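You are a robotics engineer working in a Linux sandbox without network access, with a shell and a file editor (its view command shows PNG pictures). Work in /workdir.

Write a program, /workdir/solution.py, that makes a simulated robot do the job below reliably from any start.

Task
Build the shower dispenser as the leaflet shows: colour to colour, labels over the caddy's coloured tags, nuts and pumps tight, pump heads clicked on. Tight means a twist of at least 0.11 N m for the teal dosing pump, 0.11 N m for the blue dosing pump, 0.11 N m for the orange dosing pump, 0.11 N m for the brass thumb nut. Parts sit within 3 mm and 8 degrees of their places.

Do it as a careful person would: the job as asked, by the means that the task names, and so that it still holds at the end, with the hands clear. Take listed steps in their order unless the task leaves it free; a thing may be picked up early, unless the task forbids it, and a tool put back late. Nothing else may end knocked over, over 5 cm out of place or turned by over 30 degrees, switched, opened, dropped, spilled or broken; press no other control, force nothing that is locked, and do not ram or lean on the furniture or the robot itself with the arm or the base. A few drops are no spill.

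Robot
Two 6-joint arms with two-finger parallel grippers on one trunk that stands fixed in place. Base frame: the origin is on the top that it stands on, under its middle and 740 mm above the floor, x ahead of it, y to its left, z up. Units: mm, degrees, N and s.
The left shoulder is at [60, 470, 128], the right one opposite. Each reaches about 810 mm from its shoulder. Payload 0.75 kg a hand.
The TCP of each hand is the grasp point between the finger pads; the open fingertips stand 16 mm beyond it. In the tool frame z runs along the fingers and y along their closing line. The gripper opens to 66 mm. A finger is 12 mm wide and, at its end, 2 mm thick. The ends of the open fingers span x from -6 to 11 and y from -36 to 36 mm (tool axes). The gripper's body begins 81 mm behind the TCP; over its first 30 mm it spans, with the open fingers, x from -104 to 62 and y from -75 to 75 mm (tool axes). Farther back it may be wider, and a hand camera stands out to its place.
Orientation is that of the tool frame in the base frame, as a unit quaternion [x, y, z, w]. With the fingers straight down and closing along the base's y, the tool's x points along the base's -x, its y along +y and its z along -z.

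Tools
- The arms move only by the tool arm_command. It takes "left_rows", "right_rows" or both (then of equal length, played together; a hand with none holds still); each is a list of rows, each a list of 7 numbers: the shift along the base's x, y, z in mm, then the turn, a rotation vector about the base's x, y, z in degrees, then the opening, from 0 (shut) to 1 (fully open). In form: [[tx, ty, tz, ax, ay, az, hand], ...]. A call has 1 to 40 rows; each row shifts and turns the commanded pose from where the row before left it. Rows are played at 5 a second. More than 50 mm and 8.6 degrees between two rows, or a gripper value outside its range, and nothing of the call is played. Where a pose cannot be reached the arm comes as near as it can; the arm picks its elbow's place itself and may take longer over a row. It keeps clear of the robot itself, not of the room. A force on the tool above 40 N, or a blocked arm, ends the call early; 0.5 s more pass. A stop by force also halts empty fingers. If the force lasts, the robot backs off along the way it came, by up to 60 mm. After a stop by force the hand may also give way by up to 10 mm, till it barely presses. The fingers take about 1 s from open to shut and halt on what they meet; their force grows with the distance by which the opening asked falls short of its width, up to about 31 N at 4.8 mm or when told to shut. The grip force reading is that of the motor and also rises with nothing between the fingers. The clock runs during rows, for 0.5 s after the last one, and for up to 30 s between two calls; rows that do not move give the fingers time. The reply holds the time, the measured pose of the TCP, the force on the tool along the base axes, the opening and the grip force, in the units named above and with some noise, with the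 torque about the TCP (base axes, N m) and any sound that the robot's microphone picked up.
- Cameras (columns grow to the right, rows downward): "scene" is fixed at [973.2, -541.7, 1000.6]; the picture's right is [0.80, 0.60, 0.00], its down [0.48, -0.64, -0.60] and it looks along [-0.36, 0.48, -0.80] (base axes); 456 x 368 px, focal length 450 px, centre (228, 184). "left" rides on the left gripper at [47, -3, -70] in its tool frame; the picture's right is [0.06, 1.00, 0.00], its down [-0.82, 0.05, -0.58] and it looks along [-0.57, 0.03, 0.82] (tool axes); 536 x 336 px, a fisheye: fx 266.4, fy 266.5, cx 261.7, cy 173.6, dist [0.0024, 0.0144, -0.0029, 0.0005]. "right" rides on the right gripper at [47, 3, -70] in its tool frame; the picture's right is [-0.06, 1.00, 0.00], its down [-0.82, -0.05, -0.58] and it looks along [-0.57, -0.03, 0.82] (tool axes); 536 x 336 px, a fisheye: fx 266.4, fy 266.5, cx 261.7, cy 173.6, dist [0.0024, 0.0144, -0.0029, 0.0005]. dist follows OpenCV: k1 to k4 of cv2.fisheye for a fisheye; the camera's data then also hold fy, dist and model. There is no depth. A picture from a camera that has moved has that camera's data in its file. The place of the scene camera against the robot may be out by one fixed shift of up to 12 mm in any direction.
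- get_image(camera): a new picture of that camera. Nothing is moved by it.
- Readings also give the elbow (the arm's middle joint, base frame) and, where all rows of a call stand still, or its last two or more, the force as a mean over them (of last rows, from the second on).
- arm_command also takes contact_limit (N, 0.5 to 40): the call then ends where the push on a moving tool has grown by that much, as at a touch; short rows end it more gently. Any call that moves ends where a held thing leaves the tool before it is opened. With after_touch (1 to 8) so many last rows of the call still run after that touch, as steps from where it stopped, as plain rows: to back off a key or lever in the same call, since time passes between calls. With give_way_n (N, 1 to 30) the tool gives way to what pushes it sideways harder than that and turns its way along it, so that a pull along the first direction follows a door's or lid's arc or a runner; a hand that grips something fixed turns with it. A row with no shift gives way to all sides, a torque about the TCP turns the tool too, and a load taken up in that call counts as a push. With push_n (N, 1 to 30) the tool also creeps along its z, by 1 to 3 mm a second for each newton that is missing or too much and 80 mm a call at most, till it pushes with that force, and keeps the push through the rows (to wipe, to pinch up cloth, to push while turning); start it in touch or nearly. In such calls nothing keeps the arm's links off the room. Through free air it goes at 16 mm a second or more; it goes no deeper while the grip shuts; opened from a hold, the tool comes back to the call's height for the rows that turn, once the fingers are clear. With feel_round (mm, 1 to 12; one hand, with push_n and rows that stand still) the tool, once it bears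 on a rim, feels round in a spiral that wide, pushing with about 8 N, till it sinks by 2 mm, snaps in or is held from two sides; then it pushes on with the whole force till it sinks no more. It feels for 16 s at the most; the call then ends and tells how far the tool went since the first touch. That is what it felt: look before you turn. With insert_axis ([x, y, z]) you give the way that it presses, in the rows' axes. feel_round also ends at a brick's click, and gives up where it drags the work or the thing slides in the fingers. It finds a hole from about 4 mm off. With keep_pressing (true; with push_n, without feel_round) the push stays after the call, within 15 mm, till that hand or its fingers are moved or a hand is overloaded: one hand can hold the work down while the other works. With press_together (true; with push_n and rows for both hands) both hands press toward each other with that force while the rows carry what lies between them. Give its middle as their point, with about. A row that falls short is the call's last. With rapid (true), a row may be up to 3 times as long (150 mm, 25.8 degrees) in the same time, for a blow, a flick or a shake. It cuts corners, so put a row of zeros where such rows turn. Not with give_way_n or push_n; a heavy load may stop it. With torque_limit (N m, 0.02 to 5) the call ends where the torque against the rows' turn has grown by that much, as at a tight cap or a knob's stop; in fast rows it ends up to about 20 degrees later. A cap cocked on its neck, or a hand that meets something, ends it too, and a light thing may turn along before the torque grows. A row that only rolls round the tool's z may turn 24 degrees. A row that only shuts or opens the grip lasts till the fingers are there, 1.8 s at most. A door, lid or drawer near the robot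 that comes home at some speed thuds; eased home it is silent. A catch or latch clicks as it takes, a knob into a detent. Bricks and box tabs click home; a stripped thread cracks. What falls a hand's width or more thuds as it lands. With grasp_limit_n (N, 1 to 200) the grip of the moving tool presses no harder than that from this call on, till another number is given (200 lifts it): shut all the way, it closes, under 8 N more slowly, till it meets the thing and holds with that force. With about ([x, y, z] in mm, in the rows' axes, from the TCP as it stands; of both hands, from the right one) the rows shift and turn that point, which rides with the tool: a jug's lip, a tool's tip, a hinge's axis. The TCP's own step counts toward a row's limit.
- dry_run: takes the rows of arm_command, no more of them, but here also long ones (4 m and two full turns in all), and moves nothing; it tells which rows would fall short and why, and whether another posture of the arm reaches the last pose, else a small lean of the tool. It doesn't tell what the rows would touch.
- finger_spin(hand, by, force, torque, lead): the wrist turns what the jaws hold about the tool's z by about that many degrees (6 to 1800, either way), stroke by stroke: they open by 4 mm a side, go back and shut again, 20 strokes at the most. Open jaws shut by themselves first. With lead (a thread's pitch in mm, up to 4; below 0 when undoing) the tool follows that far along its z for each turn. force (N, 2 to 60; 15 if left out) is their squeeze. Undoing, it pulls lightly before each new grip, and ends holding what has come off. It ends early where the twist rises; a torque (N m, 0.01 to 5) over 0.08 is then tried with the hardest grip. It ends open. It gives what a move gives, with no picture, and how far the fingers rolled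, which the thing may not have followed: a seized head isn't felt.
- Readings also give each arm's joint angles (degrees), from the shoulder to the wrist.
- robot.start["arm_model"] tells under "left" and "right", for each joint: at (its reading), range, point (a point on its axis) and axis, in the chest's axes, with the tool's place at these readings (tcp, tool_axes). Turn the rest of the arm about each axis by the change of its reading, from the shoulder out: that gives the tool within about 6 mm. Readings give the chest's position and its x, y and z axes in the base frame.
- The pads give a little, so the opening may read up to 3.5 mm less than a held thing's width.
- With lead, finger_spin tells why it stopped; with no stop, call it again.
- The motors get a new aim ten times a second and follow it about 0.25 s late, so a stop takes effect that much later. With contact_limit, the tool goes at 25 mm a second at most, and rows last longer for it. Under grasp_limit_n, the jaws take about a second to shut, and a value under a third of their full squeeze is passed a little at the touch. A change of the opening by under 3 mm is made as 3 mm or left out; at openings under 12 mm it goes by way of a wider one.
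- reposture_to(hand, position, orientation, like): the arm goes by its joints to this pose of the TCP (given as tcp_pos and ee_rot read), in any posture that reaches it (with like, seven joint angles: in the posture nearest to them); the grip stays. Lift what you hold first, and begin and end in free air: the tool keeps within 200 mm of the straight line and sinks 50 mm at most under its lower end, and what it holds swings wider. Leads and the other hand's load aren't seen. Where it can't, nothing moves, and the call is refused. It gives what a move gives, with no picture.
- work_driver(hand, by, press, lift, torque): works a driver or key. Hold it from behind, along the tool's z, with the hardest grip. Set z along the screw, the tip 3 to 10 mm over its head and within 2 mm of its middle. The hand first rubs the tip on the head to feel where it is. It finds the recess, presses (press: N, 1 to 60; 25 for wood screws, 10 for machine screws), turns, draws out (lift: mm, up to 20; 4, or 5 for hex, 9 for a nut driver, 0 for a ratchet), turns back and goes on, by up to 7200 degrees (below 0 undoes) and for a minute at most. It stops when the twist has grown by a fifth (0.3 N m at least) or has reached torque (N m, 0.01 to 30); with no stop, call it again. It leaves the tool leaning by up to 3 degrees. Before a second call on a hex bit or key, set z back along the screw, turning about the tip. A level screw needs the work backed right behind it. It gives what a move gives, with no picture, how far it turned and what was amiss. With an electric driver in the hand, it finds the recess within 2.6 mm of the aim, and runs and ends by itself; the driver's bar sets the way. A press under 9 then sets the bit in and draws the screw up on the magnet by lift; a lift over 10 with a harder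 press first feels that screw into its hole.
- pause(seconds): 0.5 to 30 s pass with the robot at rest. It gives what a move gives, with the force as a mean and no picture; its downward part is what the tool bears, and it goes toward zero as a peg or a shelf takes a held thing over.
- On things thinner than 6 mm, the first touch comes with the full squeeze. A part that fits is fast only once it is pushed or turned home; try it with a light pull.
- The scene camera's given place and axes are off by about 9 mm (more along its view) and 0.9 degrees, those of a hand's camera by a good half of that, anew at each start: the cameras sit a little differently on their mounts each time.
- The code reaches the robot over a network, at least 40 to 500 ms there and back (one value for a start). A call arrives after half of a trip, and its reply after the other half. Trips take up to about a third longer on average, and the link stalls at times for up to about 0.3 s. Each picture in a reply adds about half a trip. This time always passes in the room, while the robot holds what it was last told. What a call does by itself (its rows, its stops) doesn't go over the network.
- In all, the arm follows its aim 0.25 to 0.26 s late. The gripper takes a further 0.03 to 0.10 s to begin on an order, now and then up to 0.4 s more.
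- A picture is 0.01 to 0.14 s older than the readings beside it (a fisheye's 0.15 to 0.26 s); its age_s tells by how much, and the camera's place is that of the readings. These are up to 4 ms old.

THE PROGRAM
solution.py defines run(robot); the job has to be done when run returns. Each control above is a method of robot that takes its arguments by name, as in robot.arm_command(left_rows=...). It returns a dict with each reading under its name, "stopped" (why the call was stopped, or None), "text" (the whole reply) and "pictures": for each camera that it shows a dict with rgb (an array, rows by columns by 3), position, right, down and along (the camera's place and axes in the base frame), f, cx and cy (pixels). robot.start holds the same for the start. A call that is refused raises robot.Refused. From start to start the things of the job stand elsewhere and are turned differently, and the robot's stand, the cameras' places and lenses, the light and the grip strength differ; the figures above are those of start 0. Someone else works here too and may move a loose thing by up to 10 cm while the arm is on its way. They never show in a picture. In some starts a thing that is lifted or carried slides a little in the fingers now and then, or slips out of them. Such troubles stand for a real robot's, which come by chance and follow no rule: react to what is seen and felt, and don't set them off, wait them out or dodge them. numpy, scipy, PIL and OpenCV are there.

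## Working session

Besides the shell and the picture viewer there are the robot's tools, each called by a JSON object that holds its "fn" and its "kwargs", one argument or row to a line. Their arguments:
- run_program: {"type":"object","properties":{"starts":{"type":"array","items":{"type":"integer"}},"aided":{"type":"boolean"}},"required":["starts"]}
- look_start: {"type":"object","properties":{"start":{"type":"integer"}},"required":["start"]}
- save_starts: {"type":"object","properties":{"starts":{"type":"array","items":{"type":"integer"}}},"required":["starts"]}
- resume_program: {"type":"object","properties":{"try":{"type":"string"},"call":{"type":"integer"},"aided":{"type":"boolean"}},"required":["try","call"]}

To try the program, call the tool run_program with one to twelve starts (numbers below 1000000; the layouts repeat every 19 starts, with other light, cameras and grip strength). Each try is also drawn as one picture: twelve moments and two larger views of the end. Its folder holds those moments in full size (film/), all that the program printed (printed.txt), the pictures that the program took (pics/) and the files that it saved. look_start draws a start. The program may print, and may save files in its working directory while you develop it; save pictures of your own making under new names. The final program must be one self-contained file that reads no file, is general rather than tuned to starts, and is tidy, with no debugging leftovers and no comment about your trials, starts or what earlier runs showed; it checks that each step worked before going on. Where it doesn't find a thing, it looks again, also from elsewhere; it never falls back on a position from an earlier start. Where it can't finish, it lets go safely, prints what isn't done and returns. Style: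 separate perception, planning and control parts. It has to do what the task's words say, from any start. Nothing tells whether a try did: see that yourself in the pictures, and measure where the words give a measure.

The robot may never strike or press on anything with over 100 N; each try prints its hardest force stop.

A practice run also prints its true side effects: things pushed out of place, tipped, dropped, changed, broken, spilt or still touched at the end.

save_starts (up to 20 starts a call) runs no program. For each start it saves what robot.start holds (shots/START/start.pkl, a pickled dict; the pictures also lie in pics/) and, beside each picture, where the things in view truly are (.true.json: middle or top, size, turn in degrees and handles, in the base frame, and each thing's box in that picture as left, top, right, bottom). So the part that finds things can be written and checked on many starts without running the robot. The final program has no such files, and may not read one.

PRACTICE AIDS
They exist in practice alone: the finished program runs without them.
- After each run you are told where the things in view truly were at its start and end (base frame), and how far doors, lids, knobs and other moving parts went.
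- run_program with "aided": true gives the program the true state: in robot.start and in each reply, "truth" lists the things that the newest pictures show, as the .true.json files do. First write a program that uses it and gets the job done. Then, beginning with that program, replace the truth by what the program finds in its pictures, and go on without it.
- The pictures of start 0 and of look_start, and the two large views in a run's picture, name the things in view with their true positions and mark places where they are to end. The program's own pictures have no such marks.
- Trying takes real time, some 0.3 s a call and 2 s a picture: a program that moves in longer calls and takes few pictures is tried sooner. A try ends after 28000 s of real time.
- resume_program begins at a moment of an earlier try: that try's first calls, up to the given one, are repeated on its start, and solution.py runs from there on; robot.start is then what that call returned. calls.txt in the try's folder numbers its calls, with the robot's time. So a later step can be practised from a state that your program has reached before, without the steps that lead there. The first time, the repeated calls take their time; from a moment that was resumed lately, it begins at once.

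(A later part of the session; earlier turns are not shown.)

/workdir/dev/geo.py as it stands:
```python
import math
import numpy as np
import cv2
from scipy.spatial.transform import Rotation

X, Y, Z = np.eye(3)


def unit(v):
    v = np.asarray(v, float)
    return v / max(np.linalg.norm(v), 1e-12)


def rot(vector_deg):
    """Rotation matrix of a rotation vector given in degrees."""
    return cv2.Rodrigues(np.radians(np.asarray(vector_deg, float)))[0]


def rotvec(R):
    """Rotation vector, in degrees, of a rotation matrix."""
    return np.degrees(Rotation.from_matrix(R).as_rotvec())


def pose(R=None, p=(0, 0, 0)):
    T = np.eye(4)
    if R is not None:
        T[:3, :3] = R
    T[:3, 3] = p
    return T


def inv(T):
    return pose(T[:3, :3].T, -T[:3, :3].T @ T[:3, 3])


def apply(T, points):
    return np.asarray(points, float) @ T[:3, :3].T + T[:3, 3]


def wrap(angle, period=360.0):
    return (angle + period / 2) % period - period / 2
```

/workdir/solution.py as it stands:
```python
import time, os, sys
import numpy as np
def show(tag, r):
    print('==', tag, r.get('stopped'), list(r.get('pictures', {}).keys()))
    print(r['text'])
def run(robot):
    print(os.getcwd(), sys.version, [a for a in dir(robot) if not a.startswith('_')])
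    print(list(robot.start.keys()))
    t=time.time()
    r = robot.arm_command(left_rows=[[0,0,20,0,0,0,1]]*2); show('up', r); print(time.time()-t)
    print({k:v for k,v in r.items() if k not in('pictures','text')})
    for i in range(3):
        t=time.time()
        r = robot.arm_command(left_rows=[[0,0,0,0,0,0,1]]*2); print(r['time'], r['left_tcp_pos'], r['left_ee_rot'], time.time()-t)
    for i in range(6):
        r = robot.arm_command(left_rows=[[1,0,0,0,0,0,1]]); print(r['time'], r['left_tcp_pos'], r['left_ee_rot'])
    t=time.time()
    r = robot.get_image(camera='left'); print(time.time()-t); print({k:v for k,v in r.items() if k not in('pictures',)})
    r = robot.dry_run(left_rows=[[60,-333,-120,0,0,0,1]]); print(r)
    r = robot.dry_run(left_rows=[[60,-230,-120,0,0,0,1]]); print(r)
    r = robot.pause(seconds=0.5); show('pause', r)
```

```bash
cd /workdir/dev; cat > kin.py <<'EOF'
from geo import *

SIDES = ("left", "right")
SIGN = {"left": -1.0, "right": 1.0}
SHOULDER = {"left": np.array([60.0, 470.0, 128.0]), "right": np.array([60.0, -470.0, 128.0])}
UPPER_ARM = np.array([59.5, 0.0, 300.0])
FOREARM, HAND = 300.0, 199.8
JOINT_LOW = np.array([-175.0, -104.0, 2.0, -175.0, -105.0, -175.0])
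JOINT_HIGH = np.array([175.0, 70.0, 178.0, 175.0, 126.0, 175.0])


def ry(a):
    c, s = math.cos(math.radians(a)), math.sin(math.radians(a))
    return np.array([[c, 0, s], [0, 1, 0], [-s, 0, c]])


def rz(a):
    c, s = math.cos(math.radians(a)), math.sin(math.radians(a))
    return np.array([[c, -s, 0], [s, c, 0], [0, 0, 1]])


def chain(side, q):
    """Tool pose, elbow and wrist centre for six joint angles."""
    s = SIGN[side]
    R = rz(s * q[0]) @ ry(q[1])
    elbow = SHOULDER[side] + R @ UPPER_ARM
    R = R @ ry(q[2])
    wrist = elbow + FOREARM * R[:, 2]
    R = R @ rz(s * q[3]) @ ry(q[4]) @ rz(s * q[5])
    return pose(R, wrist + HAND * R[:, 2]), elbow, wrist


def fk(side, q):
    return chain(side, q)[0]


def ik_all(side, T, margin=3.0):
    """The elbow-up postures (wrist flipped or not) that reach a tool pose."""
    s = SIGN[side]
    w = T[:3, 3] - HAND * T[:3, 2] - SHOULDER[side]
    upper = np.linalg.norm(UPPER_ARM)
    offset = math.degrees(math.atan2(UPPER_ARM[0], UPPER_ARM[2]))
    d = np.linalg.norm(w)
    c = (d * d - upper ** 2 - FOREARM ** 2) / (2 * upper * FOREARM)
    if abs(c) > 1:
        return []
    bend = math.acos(c)
    lean = math.atan2(math.hypot(w[0], w[1]), w[2]) - math.atan2(FOREARM * math.sin(bend), upper + FOREARM * c)
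    azimuth = math.degrees(math.atan2(w[1], w[0]))
    q2, q3 = math.degrees(lean) - offset, math.degrees(bend) + offset
    M = (rz(azimuth) @ ry(q2 + q3)).T @ T[:3, :3]
    pitch = math.degrees(math.acos(max(-1.0, min(1.0, M[2, 2]))))
    a = math.degrees(math.atan2(M[1, 2], M[0, 2]))
    b = math.degrees(math.atan2(M[2, 1], -M[2, 0]))
    found = []
    for wrist in ((a, pitch, b), (wrap(a + 180), -pitch, wrap(b + 180))):
        q = np.array([s * azimuth, q2, q3, s * wrist[0], wrist[1], s * wrist[2]])
        if np.all(q > JOINT_LOW + margin) and np.all(q < JOINT_HIGH - margin):
            found.append(q)
    return found


def ik(side, T, near, margin=3.0):
    found = ik_all(side, T, margin)
    return min(found, key=lambda q: np.abs(q - near).sum()) if found else None
EOF
cat > explore_lib.py <<'EOF'
from kin import *
import pickle
CAM = {}
def read_q(r, side):
    a = r[side + '_joint angles']; return np.array(a[:2] + a[3:], float)
def read_T(r, side):
    return pose(Rotation.from_quat(r[side + '_ee_rot']).as_matrix(), r[side + '_tcp_pos'])
def tool(p, yaw=0, lean=0, lean_az=None):
    """fingers down, camera looking to azimuth yaw; leaned by lean toward lean_az"""
    R = rz(yaw) @ ry(180)
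    if lean_az is None: lean_az = yaw
    R = rot(-lean * (rz(lean_az) @ Y)) @ R
    return pose(R, p)
class Rig:
    def __init__(s, robot):
        s.robot = robot; s.r = robot.start
        s.cmd = {h: read_T(s.r, h) for h in SIDES}
        s.open = {h: min(1, s.r[h + '_gripper_width'] / 65.9) for h in SIDES}
        s.log = []
    def q(s, h): return read_q(s.r, h)
    def T(s, h): return read_T(s.r, h)
    def play(s, h, poses, opening=None, **kw):
        if opening is not None: s.open[h] = opening
        rows = []; T = s.cmd[h]
        for P in poses:
            rows.append([*(P[:3, 3] - T[:3, 3]), *rotvec(P[:3, :3] @ T[:3, :3].T), s.open[h]]); T = P
        rows = [[float(v) for v in r] for r in rows]
        for i in range(0, len(rows), 40):
            s.r = s.robot.arm_command(**{h + '_rows': rows[i:i + 40]}, **kw)
            if s.r['stopped']:
                print('STOP', s.r['stopped']); s.cmd[h] = s.T(h); return s.r
        s.cmd[h] = T
        return s.r
    def line(s, h, T, opening=None, step=30, turn=6, hold=0, **kw):
        A = s.cmd[h]; w = rotvec(T[:3, :3] @ A[:3, :3].T); d = T[:3, 3] - A[:3, 3]
        n = max(1, int(np.ceil(max(np.linalg.norm(d) / step, np.linalg.norm(w) / turn))))
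        return s.play(h, [pose(rot(w * k / n) @ A[:3, :3], A[:3, 3] + d * k / n) for k in range(1, n + 1)] + [T] * hold, opening, **kw)
    def joint(s, h, T, opening=None, hold=1):
        q0 = ik(h, s.cmd[h], s.q(h), 0); q1 = ik(h, T, q0)
        if q1 is None: print('NO IK', T[:3, 3]); return None
        n = 1
        while True:
            P = [s.cmd[h]] + [fk(h, q0 + (q1 - q0) * k / n) for k in range(1, n + 1)]
            if all(np.linalg.norm(a[:3, 3] - b[:3, 3]) < 40 and np.linalg.norm(rotvec(a[:3, :3] @ b[:3, :3].T)) < 8.3 for a, b in zip(P, P[1:])): break
            n += 1
        return s.play(h, P[1:] + [P[-1]] * hold, opening)
    def shot(s, cam, tag=''):
        r = s.robot.get_image(camera=cam)
        s.log.append(dict(tag=tag, cam=cam, pic=r['pictures'][cam], truth=r.get('truth'), read={k: v for k, v in s.r.items() if k not in ('pictures', 'truth', 'arm_model')}, cmd={h: s.cmd[h].copy() for h in SIDES}))
        if cam in SIDES:
            E = s.T(cam); C = s.cmd[cam]
            print(len(s.log) - 1, tag, cam, np.round(E[:3, 3], 1), 'err', np.round(E[:3, 3] - C[:3, 3], 1), np.round(rotvec(E[:3, :3] @ C[:3, :3].T), 1), s.q(cam), s.r[cam + '_force'])
        return r
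    def say(s, h, tag=''):
        E = s.T(h); C = s.cmd[h]
        extra = {k: v for k, v in s.r.items() if not k.startswith(('left_', 'right_', 'chest')) and k not in ('pictures', 'truth', 'arm_model', 'text') and 'joints allow' not in k}
        print(tag, h, np.round(E[:3, 3], 1), 'err', np.round(E[:3, 3] - C[:3, 3], 1), np.round(rotvec(E[:3, :3] @ C[:3, :3].T), 1), 'F', s.r[h + '_force'], 'M', s.r[h + '_wrist_torque'], 'w', s.r[h + '_gripper_width'], s.r[h + '_finger_force'], extra)
    def save(s):
        pickle.dump(s.log, open('log.pkl', 'wb'))
def truth(r, name):
    return [t for t in r['truth'] if t['name'] == name]
EOF
cat > build.py <<'EOF'
import re, sys
out = []
for f in sys.argv[1:]:
    src = open('/workdir/dev/' + f).read()
    names = [g[:-3] for g in sys.argv[1:]]
    src = '\n'.join(l for l in src.split('\n') if not re.match(r'from (%s) import \*' % '|'.join(names), l))
    out.append(src.strip('\n'))
open('/workdir/solution.py', 'w').write('\n\n\n'.join(out) + '\n')
EOF
cat > e1.py <<'EOF'
from explore_lib import *
def run(robot):
    g = Rig(robot)
    try:
        L = 'left'; R = 'right'
        def go(h, tag, *a, **k):
            if g.joint(h, tool(*a, **k)) is not None: g.shot(h, tag)
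        go(L, 'pump', (459, 540, 120), 0)
        go(L, 'pump', (470, 570, 60), 58)
        go(L, 'pump', (470, 570, 50), -32)
        g.line(L, tool((470, 570, 150), -32))
        go(L, 'heads', (520, 380, 150), 0)
        go(L, 'heads', (550, 340, 70), 0, 15)
        go(L, 'heads', (600, 380, 60), 0, 25)
        go(L, 'heads', (550, 380, 150), 0, 15)
        go(L, 'heads', (520, 380, 150), -90)
        go(L, 'caddy', (490, 200, 200), -90)
        go(L, 'caddy', (490, 120, 170), -45, 20)
        go(L, 'caddy', (490, 50, 170), -45, 30)
        go(L, 'caddy', (420, 50, 170), 0, 20)
        go(L, 'caddy', (400, 100, 220), -90, 0)
        go(L, 'leaf', (330, 130, 220), 180)
        go(L, 'leaf', (300, 20, 220), 180)
        go(L, 'leaf', (260, 0, 240), 180)
        go(L, 'leaf', (250, 170, 240), 180)
        go(L, 'leaf', (310, 190, 140), 180)
        go(L, 'leaf', (310, 100, 140), 180)
        g.line(L, tool((330, 200, 250), 180))
        go(L, 'caddy', (480, 200, 200), 180, 20, -30)
        go(L, 'park', (400, 400, 250), 0)
        go(R, 'bar', (420, -400, 200), 0)
        go(R, 'bar', (420, -330, 90), 0)
        go(R, 'bar', (520, -350, 90), 0)
        go(R, 'bar', (500, -340, 160), 90)
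        go(R, 'bottle', (507, -221, 180), 0)
        go(R, 'bottle', (427, -206, 150), 0)
        go(R, 'bottle', (427, -206, 170), 90)
        go(R, 'caddy', (440, -80, 190), 45, 10)
        go(R, 'caddy', (490, 0, 170), 45, 30)
        go(R, 'caddy', (480, -100, 200), 150, 20, 45)
        g.shot('scene')
    finally:
        g.save()
EOF
python3 build.py geo.py kin.py explore_lib.py e1.py; cat > /tmp/t.py <<'EOF'
import sys; sys.path.insert(0,'/workdir/dev')
from explore_lib import *
s=pickle.load(open('/workdir/shots/4/start.pkl','rb'))
for h in SIDES:
    q=read_q(s,h);print(q,fk(h,q)[:3,3],read_T(s,h)[:3,3],ik(h,read_T(s,h),q))
print(tool((0,0,0),0,20))
EOF
python3 /tmp/t.py
```

```text
[41.2 10.  79.1  0.1 92.1 41. ] [365.60394747 202.00081605 218.06657804] [365.4 202.  217.9] [4.12318382e+01 1.00421661e+01 7.90755704e+01 7.39396301e-02
 9.21866567e+01 4.10046355e+01]
[5.320e+01 2.310e+01 5.560e+01 1.000e-01 1.027e+02 5.260e+01] [ 336.3167486  -100.07187936  239.64616749] [ 337.1 -100.3  239.6] [ 53.10060145  23.15054868  55.52840525   0.11108171 102.6965492
  52.6653512 ]
[[-0.93969262  0.          0.34202014  0.        ]
 [ 0.          1.          0.          0.        ]
 [-0.34202014  0.         -0.93969262  0.        ]
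 [ 0.          0.          0.          1.        ]]
```

{"fn": "run_program", "kwargs": {
  "starts": [0],
  "aided": true
}}

```text
start 0: the program ran to its end; ended at 72 s after 65 calls; force stops 0; side effects: none; picture: runs/004_start0/film.png
truly, at the start (base frame, mm): dispenser caddy middle [489.0, 51.0, 64.0], turned 79.0 degrees; teal pump bottle middle [588.0, -236.0, 65.0], turned 80.0 degrees; blue pump bottle middle [507.0, -221.0, 65.0], turned 80.0 degrees; orange pump bottle middle [427.0, -206.0, 65.0], turned 80.0 degrees; locking bar middle [497.0, -341.0, 19.0], turned 170.0 degrees; teal dosing pump middle [459.0, 558.0, 15.0], turned 58.0 degrees; teal pump head middle [508.0, 314.0, 13.0], turned 92.0 degrees; blue dosing pump middle [414.0, 271.0, 25.0], turned 87.0 degrees; blue pump head middle [464.0, 378.0, 13.0], turned -140.0 degrees; orange dosing pump middle [324.0, 250.0, 15.0], turned 55.0 degrees; orange pump head middle [513.0, 441.0, 13.0], turned -89.0 degrees; brass thumb nut middle [577.0, 342.0, 12.0], turned 92.0 degrees; brass thumb nut middle [574.0, 422.0, 12.0], turned 92.0 degrees; pump parts tray middle [501.0, 380.0, 49.0], turned 92.0 degrees; dispenser leaflet middle [180.0, 50.0, 133.0], turned 92.0 degrees; pump bottle tray middle [510.0, -273.0, 8.0], turned 80.0 degrees
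truly, at the end (base frame, mm): dispenser caddy middle [489.0, 51.0, 64.0], turned 79.0 degrees; teal pump bottle middle [588.0, -236.0, 65.0], turned 80.0 degrees; blue pump bottle middle [507.0, -221.0, 65.0], turned 80.0 degrees; orange pump bottle middle [427.0, -206.0, 65.0], turned 80.0 degrees; locking bar middle [497.0, -341.0, 19.0], turned 170.0 degrees; teal dosing pump middle [459.0, 558.0, 15.0], turned 58.0 degrees; teal pump head middle [508.0, 314.0, 13.0], turned 92.0 degrees; blue dosing pump middle [414.0, 271.0, 25.0], turned 87.0 degrees; blue pump head middle [464.0, 378.0, 13.0], turned -140.0 degrees; orange dosing pump middle [324.0, 250.0, 15.0], turned 55.0 degrees; orange pump head middle [513.0, 441.0, 13.0], turned -89.0 degrees; brass thumb nut middle [577.0, 342.0, 12.0], turned 92.0 degrees; brass thumb nut middle [574.0, 422.0, 12.0], turned 92.0 degrees; pump parts tray middle [501.0, 380.0, 49.0], turned 92.0 degrees; pump bottle tray middle [510.0, -273.0, 8.0], turned 80.0 degrees; dispenser leaflet middle [180.0, 50.0, 133.0], turned 92.0 degrees
 55.2  32.2  56.9 -17.2  80.1  56.2] [-4.7, 8.5, -2.4]
12 caddy left [398.2  99.9 218.5] err [-1.8 -0.1 -1.5] [-0.2  1.3  0.4] [ 47.1  32.7  43.8   1.1 104.2 -42.2] [-7.3, 8.0, -4.5]
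13 leaf left [334.5 129.3 214.2] err [ 4.5 -0.7 -5.8] [1.8 2.3 0.7] [  50.8   17.7   68.9    0.7   96.2 -128.4] [5.6, -7.8, 3.0]
14 leaf left [301.5  20.6 218.7] err [ 1.5  0.6 -1.3] [ 1.6  1.8 -0.2] [  61.4   38.2   34.1    0.8  109.9 -118.5] [-5.5, 10.3, -4.0]
15 leaf left [262.7  -0.3 239.1] err [ 2.7 -0.3 -0.9] [ 1.6  1.6 -0.1] [  66.4   45.6   15.9    0.9  120.6 -113.4] [-2.2, 4.7, -2.1]
16 leaf left [249.3 165.8 239.6] err [-0.7 -4.2 -0.4] [1.5 1.9 0. ] [  57.7    1.4   86.2    0.8   94.7 -122.4] [2.8, -4.9, 3.0]
17 leaf left [308.9 189.5 145.6] err [-1.1 -0.5  5.6] [0.6 1.4 0.1] [  48.1    5.8   98.8    0.6   76.8 -132. ] [0.1, -0.7, 2.2]
18 leaf left [308.6 104.2 137.6] err [-1.4  4.2 -2.4] [1.5 1.8 0. ] [  55.5   19.3   81.2    0.6   81.8 -124.7] [-4.1, 6.2, -2.1]
19 caddy left [479.7 202.  197.5] err [-0.3  2.  -2.5] [1.2 3.  0.3] [  32.8   16.1   76.1   -0.5   71.  -146.8] [-6.5, 3.9, -2.0]
20 park left [402.7 397.3 249.6] err [ 2.7 -2.7 -0.4] [-0.1 -0.1 -0.6] [11.9 -1.7 88.   0.1 93.7 11.3] [5.4, -1.9, 3.1]
21 bar right [ 421.  -400.1  201.9] err [ 1.  -0.1  1.9] [-0.6  0.2  0.1] [11.2  2.  92.6 -0.5 85.8 11.2] [0.6, 0.3, 0.3]
22 bar right [ 419.1 -327.4   95.5] err [-0.9  2.6  5.5] [-0.5 -0.3 -0. ] [ 22.    9.9 103.3  -0.7  66.8  22.2] [1.1, 0.1, 2.1]
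23 bar right [ 516.8 -347.8   86. ] err [-3.2  2.2 -4. ] [-0.8  0.3 -0.1] [15.3 26.4 80.  -0.7 74.2 15.5] [-6.3, -1.2, -0.6]
24 bar right [ 497.8 -343.1  147.7] err [ -2.2  -3.1 -12.3] [ 0.1  2.2 -0.6] [ 15.8  21.6  75.6   0.7  84.9 -73.7] [-0.2, 0.0, -3.7]
25 bottle right [ 506.5 -224.9  176.4] err [-0.5 -3.9 -3.6] [-1.3  0.3  0.1] [29.1 33.1 51.2 -0.9 96.5 28.9] [-7.9, -5.2, -3.3]
26 bottle right [ 427.3 -205.   143.2] err [ 0.3  1.  -6.8] [-1.6  0.6  0.1] [36.2 20.6 78.  -0.9 82.8 36.2] [6.2, 5.5, 2.1]
27 bottle right [ 424.7 -206.5  159. ] err [ -2.3  -0.5 -11. ] [-0.5  1.5  0. ] [ 35.7  19.6  76.6   0.4  85.3 -54.4] [-1.8, -1.1, -3.2]
28 caddy right [439.2 -82.8 185.7] err [-0.8 -2.8 -4.3] [-0.8 -0.   0. ] [45.9 32.5 51.1 -0.7 87.1  0.6] [-6.1, -7.3, -2.8]
29 caddy right [491.7  -6.6 160.2] err [ 1.7 -6.6 -9.8] [-1.1  0.3 -0.3] [47.7 39.5 48.  -2.3 63.5  3.3] [-5.5, -6.5, -1.7]
30 caddy right [481.1 -97.6 184.9] err [  1.1   2.4 -15.1] [-0.6  2.5  0.2] [  40.5   30.1   56.6    2.7   75.6 -109.7] [6.9, 6.9, 2.6]
```

```bash
cd /workdir; head -16 runs/004_start0/printed.txt; cat > dev/sheet.py <<'EOF'
import sys, pickle
from PIL import Image, ImageDraw
run=sys.argv[1]; ids=eval(sys.argv[2]); sc=float(sys.argv[3]) if len(sys.argv)>3 else 1; cols=int(sys.argv[4]) if len(sys.argv)>4 else 3
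import glob
d=glob.glob(f'/workdir/runs/{run}*')[0]
log=pickle.load(open(d+'/log.pkl','rb')); ids=[i for i in ids if i<len(log)]
w,h=int(536*sc),int(336*sc)
W=Image.new('RGB',(w*cols,h*((len(ids)+cols-1)//cols)))
for j,i in enumerate(ids):
    im=Image.fromarray(log[i]['pic']['rgb']); im=im.resize((int(im.width*sc),int(im.height*sc)),Image.BICUBIC); ImageDraw.Draw(im).text((5,5),f"{i} {log[i]['tag']}",fill='red'); W.paste(im,((j%cols)*w,(j//cols)*h))
W.save(sys.argv[5] if len(sys.argv)>5 else '/tmp/s.png')
EOF
python3 dev/sheet.py 004 "range(0,12)" 1 3 /tmp/s.png; python3 dev/sheet.py 004 "range(13,19)" 1.6 2 /tmp/s2.png;  python3 dev/sheet.py 004 "[12]+list(range(19,31))" 1 3 /tmp/s3.png
```

```text
0 pump left [458.6 537.1 125.7] err [-0.4 -2.9  5.7] [-0.5 -0.8  0.2] [-9.9 10.8 96.   0.7 72.6 -9.9] [1.0, -0.8, 2.7]
1 pump left [469.7 567.3  63.9] err [-0.3 -2.7  3.9] [ 0.6 -0.6 -0.8] [-13.2  17.9  98.   -0.4  63.4  44.2] [0.1, -0.4, 2.1]
2 pump left [468.9 566.7  52.9] err [-1.1 -3.3  2.9] [-1.2 -0.1 -0. ] [-13.8  19.3  98.3   1.3  62.8 -46.4] [-1.9, -0.7, 0.4]
3 heads left [515.4 379.7 150.6] err [-4.6 -0.3  0.6] [-0.2  0.1 -0.2] [11.1 21.8 74.8  0.2 83.6 10.9] [-8.6, 1.1, -2.4]
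4 heads left [551.1 342.6  73.4] err [1.1 2.6 3.4] [-0.1 -0.4 -0. ] [16.1 24.3 87.4 -5.1 53.6 18.6] [1.0, 0.4, 1.7]
5 heads left [595.3 380.7  57.9] err [-4.7  0.7 -2.1] [-0.2  0.4  0.1] [11.1 27.1 88.3 -6.7 40.7 15.3] [-3.0, 0.4, 1.3]
6 heads left [546.5 384.6 136.3] err [ -3.5   4.6 -13.7] [0.2 1.4 0.6] [11.1 19.2 82.7 -3.2 65.  12.7] [0.3, 0.1, -4.2]
7 heads left [516.2 378.4 148.9] err [-3.8 -1.6 -1.1] [-0.9  1.7  0.3] [ 10.9  23.1  73.1   1.1  85.4 -79. ] [-5.0, 0.4, -1.4]
8 caddy left [487.2 201.5 195.3] err [-2.8  1.5 -4.7] [-0.4  1.5 -0.2] [ 31.7  32.7  48.3   1.2 100.1 -58.3] [-9.2, 4.4, -4.3]
9 caddy left [491.5 122.9 157.3] err [  1.5   2.9 -12.7] [0.6 1.2 0. ] [37.8 27.3 66.6  3.  67.4 -7.9] [7.5, -5.4, 0.3]
10 caddy left [487.1  52.3 165.3] err [-2.9  2.3 -4.7] [ 0.2  0.7 -0.2] [44.1 29.7 64.1  1.  56.9 -1.4] [-5.9, 5.5, -2.0]
11 caddy left [420.3  53.4 167.3] err [ 0.3  3.4 -2.7] [ 0.8 -0.3 -0.2] [ 55.2  32.2  56.9 -17.2  80.1  56.2] [-4.7, 8.5, -2.4]
12 caddy left [398.2  99.9 218.5] err [-1.8 -0.1 -1.5] [-0.2  1.3  0.4] [ 47.1  32.7  43.8   1.1 104.2 -42.2] [-7.3, 8.0, -4.5]
13 leaf left [334.5 129.3 214.2] err [ 4.5 -0.7 -5.8] [1.8 2.3 0.7] [  50.8   17.7   68.9    0.7   96.2 -128.4] [5.6, -7.8, 3.0]
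14 leaf left [301.5  20.6 218.7] err [ 1.5  0.6 -1.3] [ 1.6  1.8 -0.2] [  61.4   38.2   34.1    0.8  109.9 -118.5] [-5.5, 10.3, -4.0]
15 leaf left [262.7  -0.3 239.1] err [ 2.7 -0.3 -0.9] [ 1.6  1.6 -0.1] [  66.4   45.6   15.9    0.9  120.6 -113.4] [-2.2, 4.7, -2.1]
```

View /tmp/s.png

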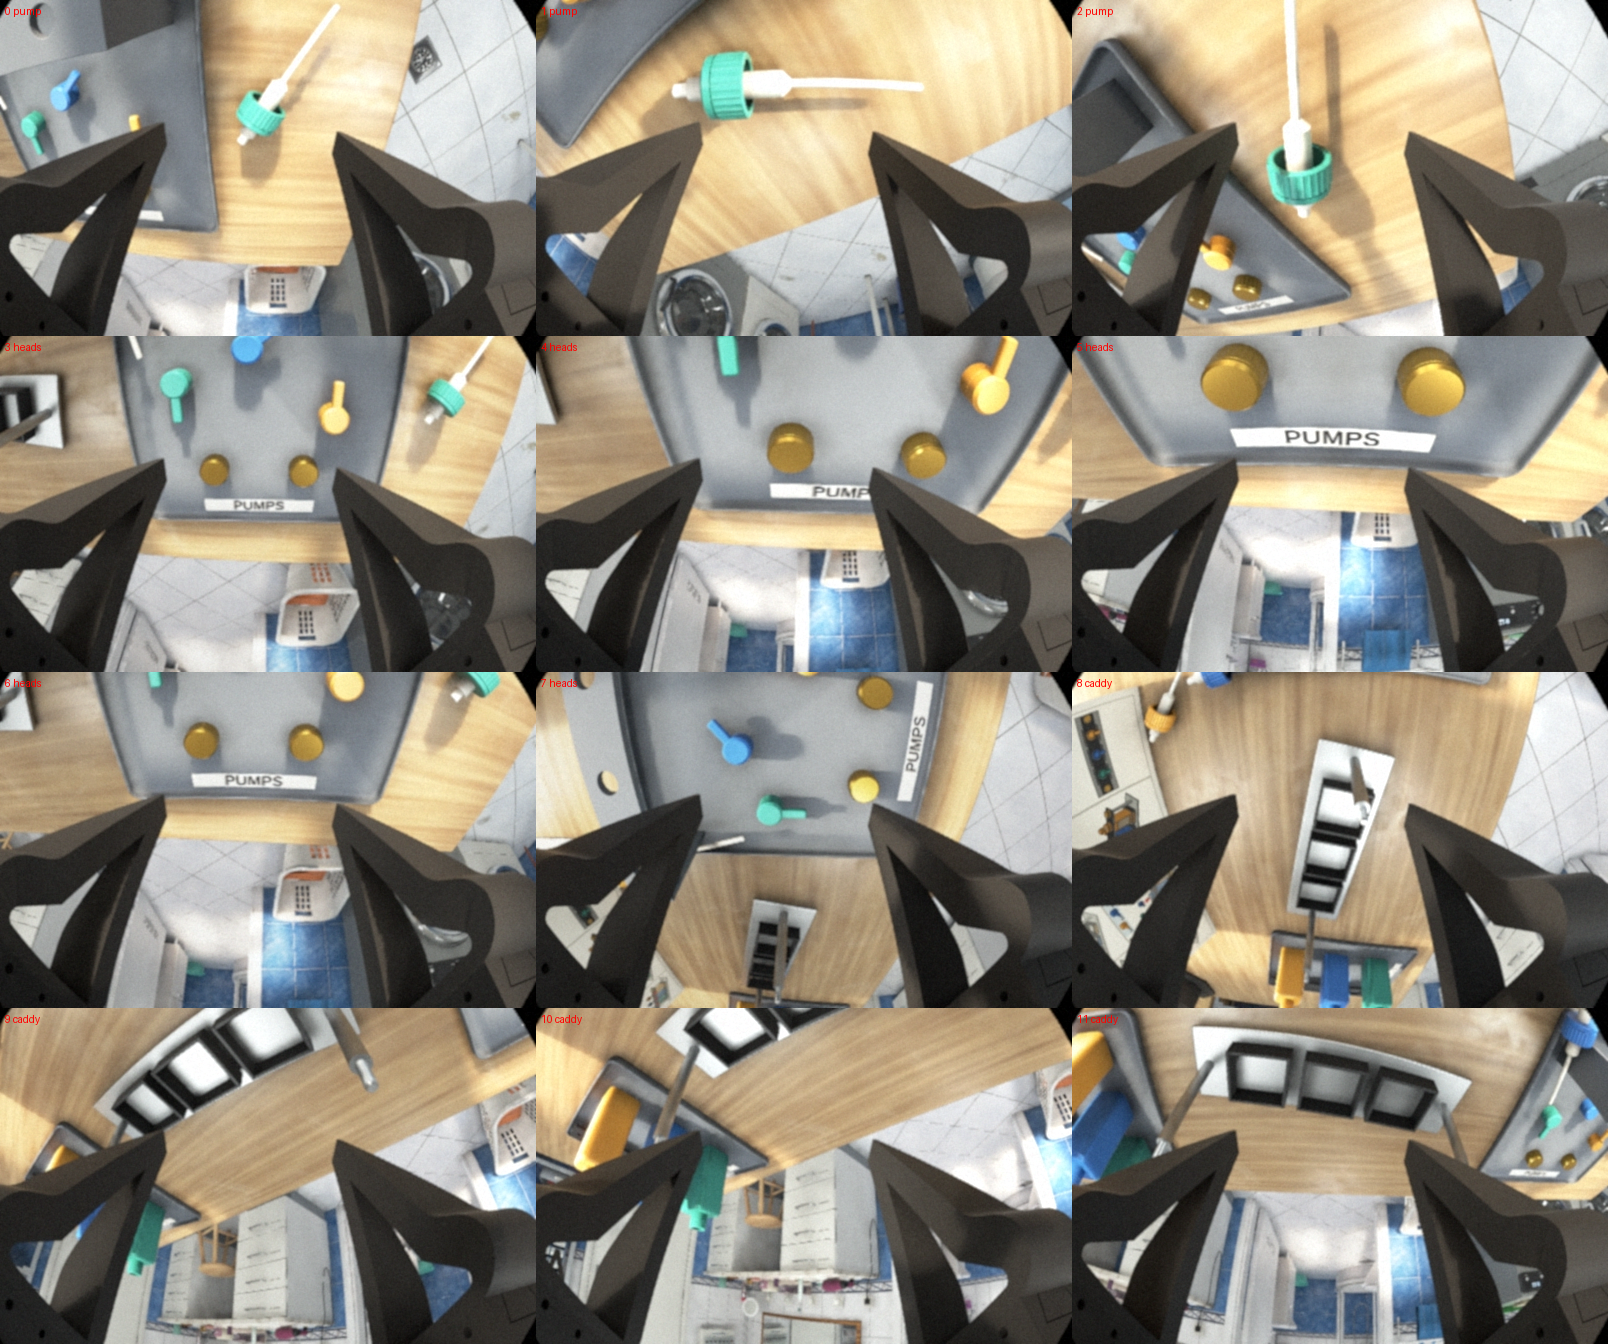

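View /tmp/s2.png

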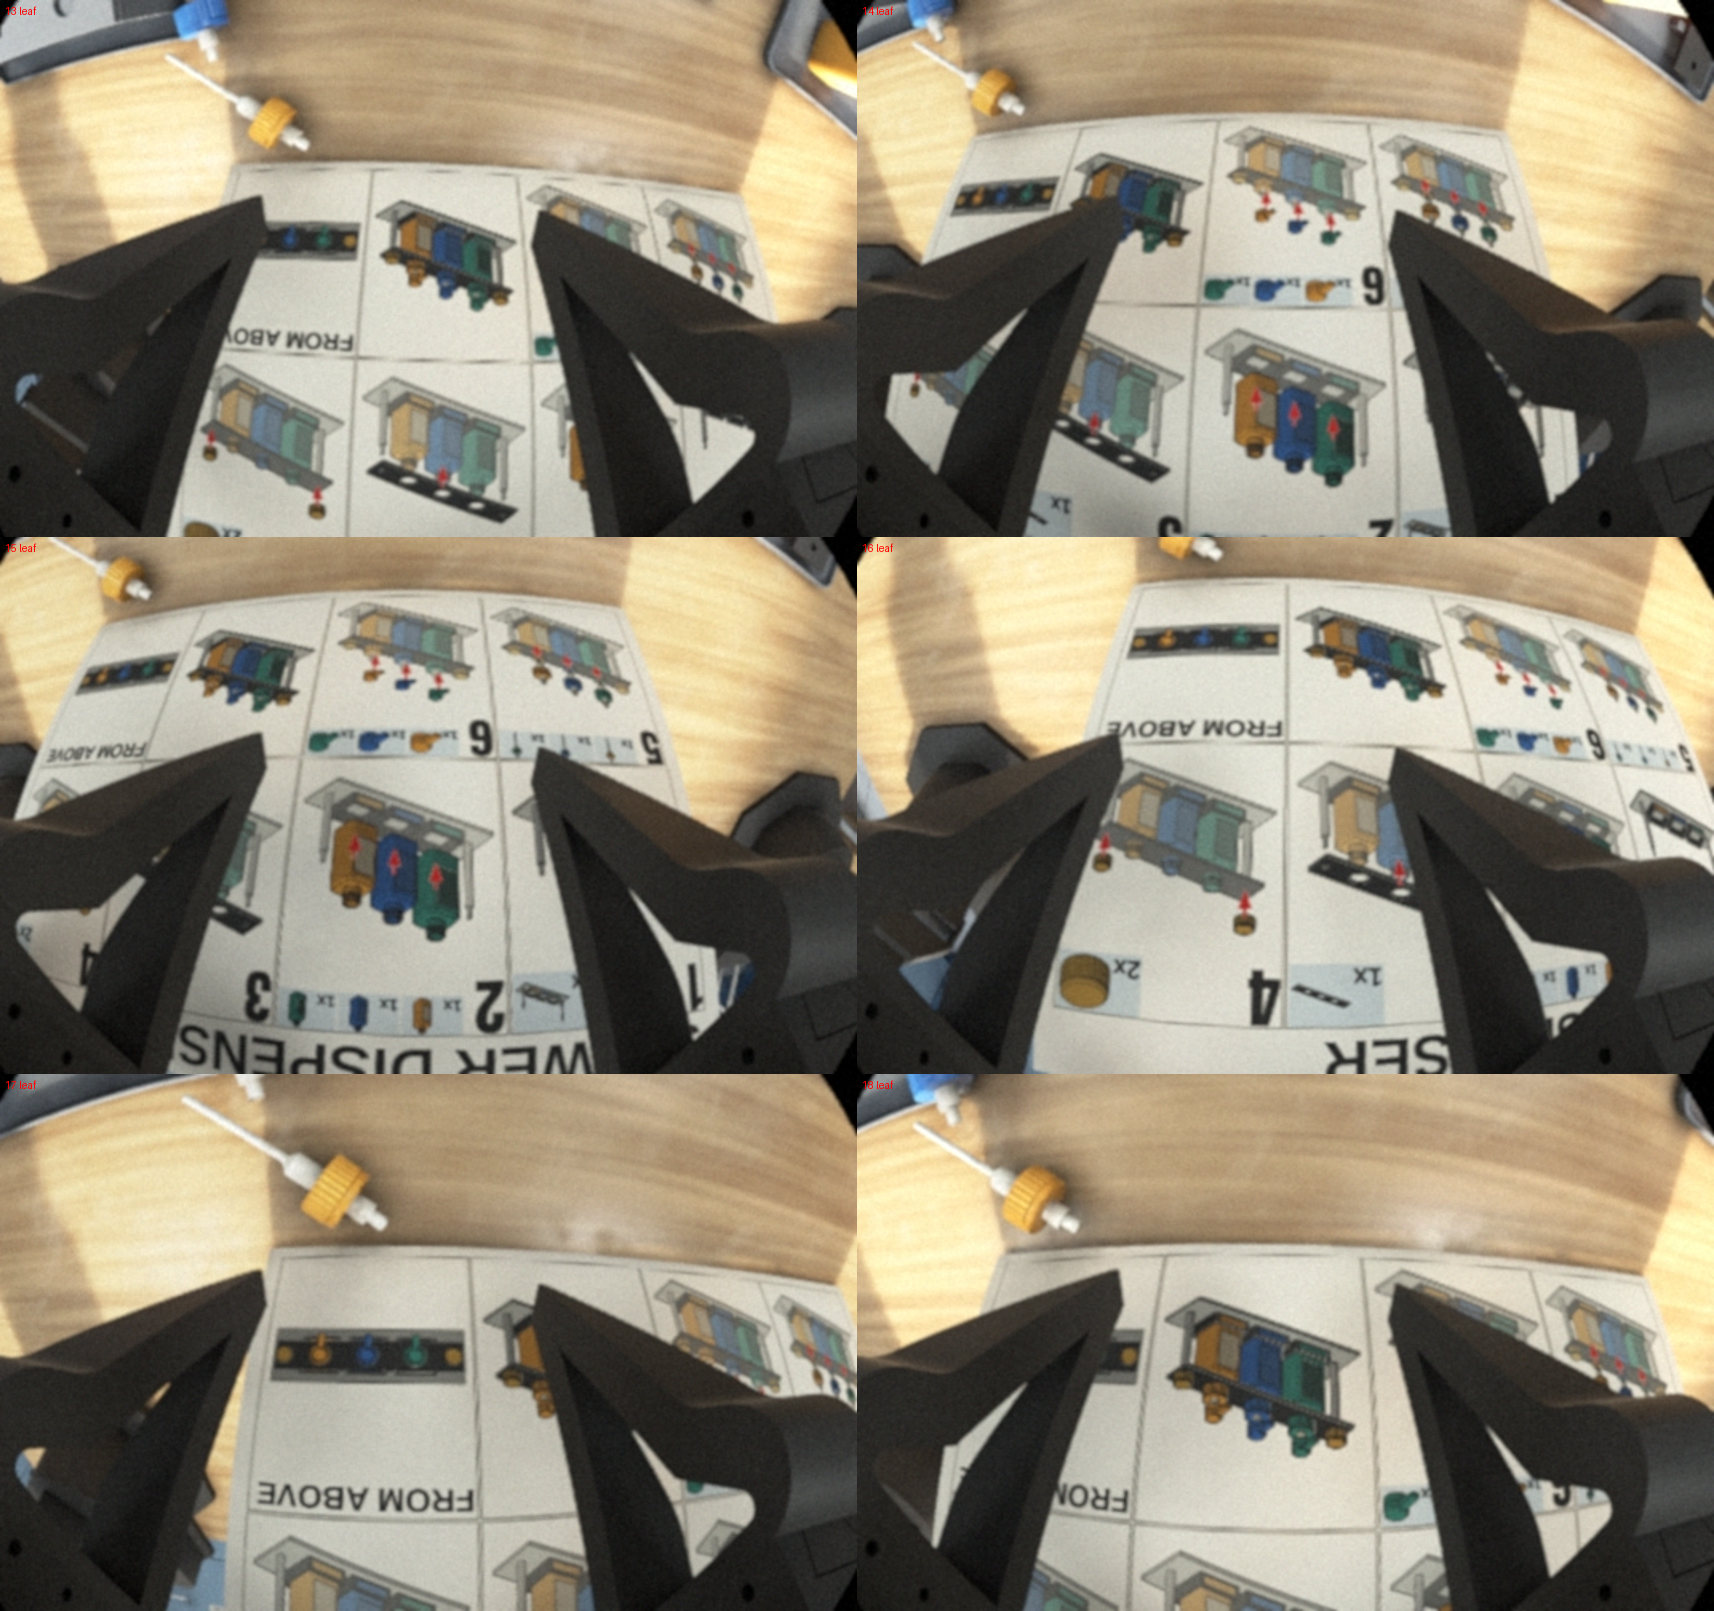

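View /tmp/s3.png

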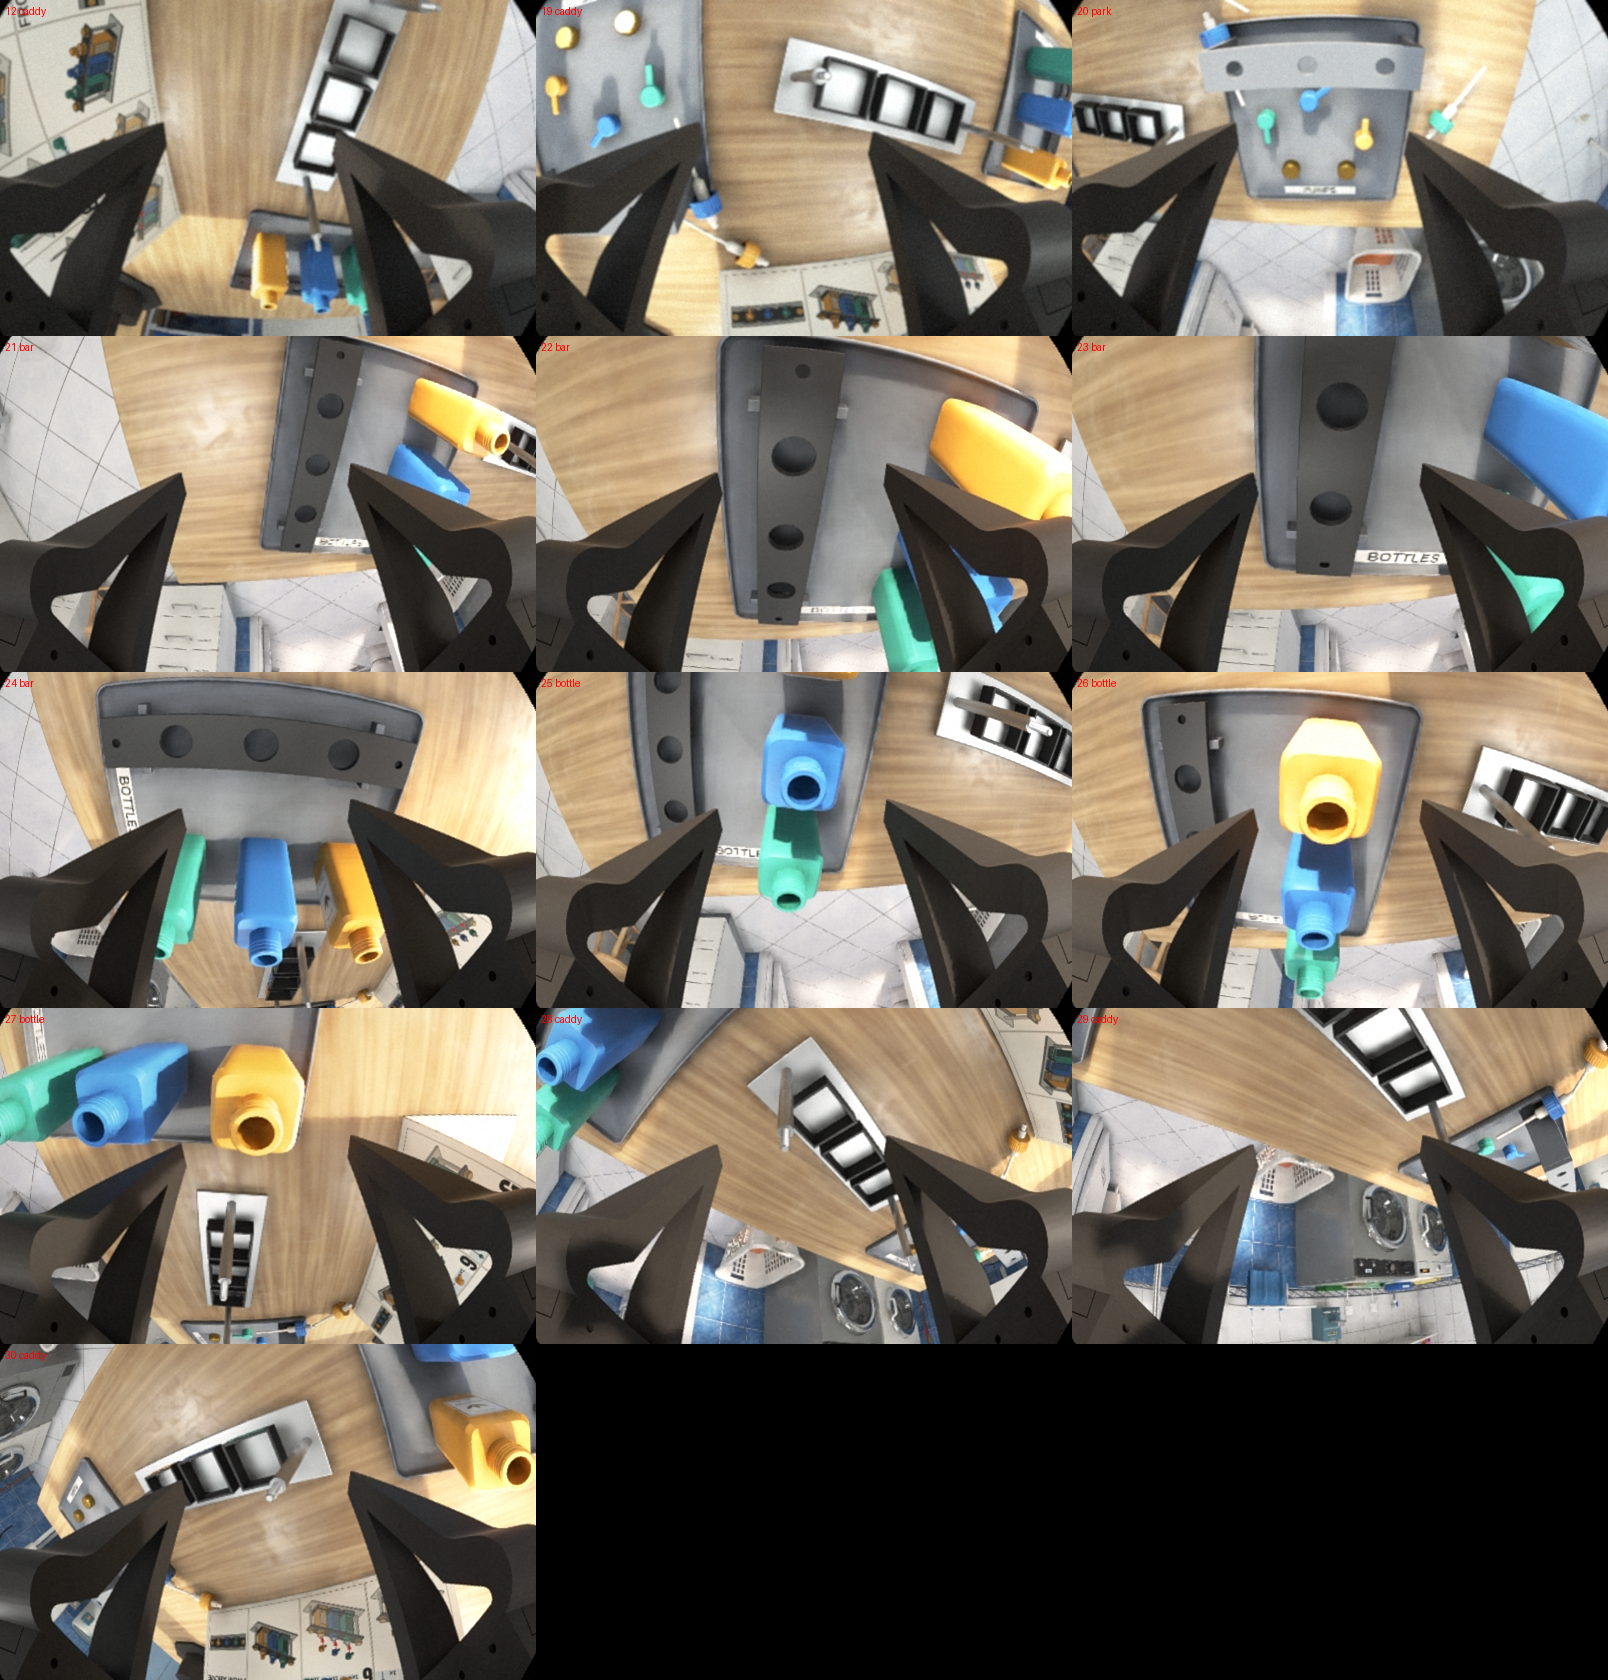

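```bash
cd /workdir; cat > dev/crop.py <<'EOF'
import sys, pickle, glob
from PIL import Image, ImageDraw
import numpy as np
def load(run):
    d=sorted(glob.glob(f'/workdir/runs/{run}*'))[0]
    return pickle.load(open(d+'/log.pkl','rb'))
def crop(rgb,box,sc,grid=True,gamma=1):
    x0,y0,x1,y1=box
    a=(255*(rgb/255.)**gamma).astype('uint8')
    im=Image.fromarray(a).crop(box).resize((int((x1-x0)*sc),int((y1-y0)*sc)),Image.BICUBIC)
    d=ImageDraw.Draw(im)
    if grid:
        for x in range((x0//20+1)*20,x1,20): d.line([((x-x0+.5)*sc,0),((x-x0+.5)*sc,6)],fill='red'); d.text(((x-x0)*sc,7),str(x),fill='red')
        for y in range((y0//20+1)*20,y1,20): d.line([(0,(y-y0+.5)*sc),(6,(y-y0+.5)*sc)],fill='red'); d.text((7,(y-y0)*sc),str(y),fill='red')
    return im
def tile(ims,cols,path='/tmp/s.png'):
    w=max(i.width for i in ims);h=max(i.height for i in ims)
    W=Image.new('RGB',(w*cols,h*((len(ims)+cols-1)//cols)))
    for j,i in enumerate(ims): W.paste(i,((j%cols)*w,(j//cols)*h))
    W.save(path)
EOF
cd dev; python3 -c "
from crop import *
L=load('004')
ims=[crop(L[28]['pic']['rgb'],(200,20,400,220),4,gamma=.6),crop(L[30]['pic']['rgb'],(130,40,350,200),3.6,gamma=.6),crop(L[26]['pic']['rgb'],(170,30,330,190),5),crop(L[1]['pic']['rgb'],(120,30,400,150),2.85)]
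tile(ims,2)
a=L[17]['pic']['rgb'][::-1,::-1]; b=L[18]['pic']['rgb'][::-1,::-1]
tile([crop(a,(230,120,380,200),5),crop(b,(200,80,360,210),5)],2,'/tmp/s2.png')
"
```

```text
(no output)
```

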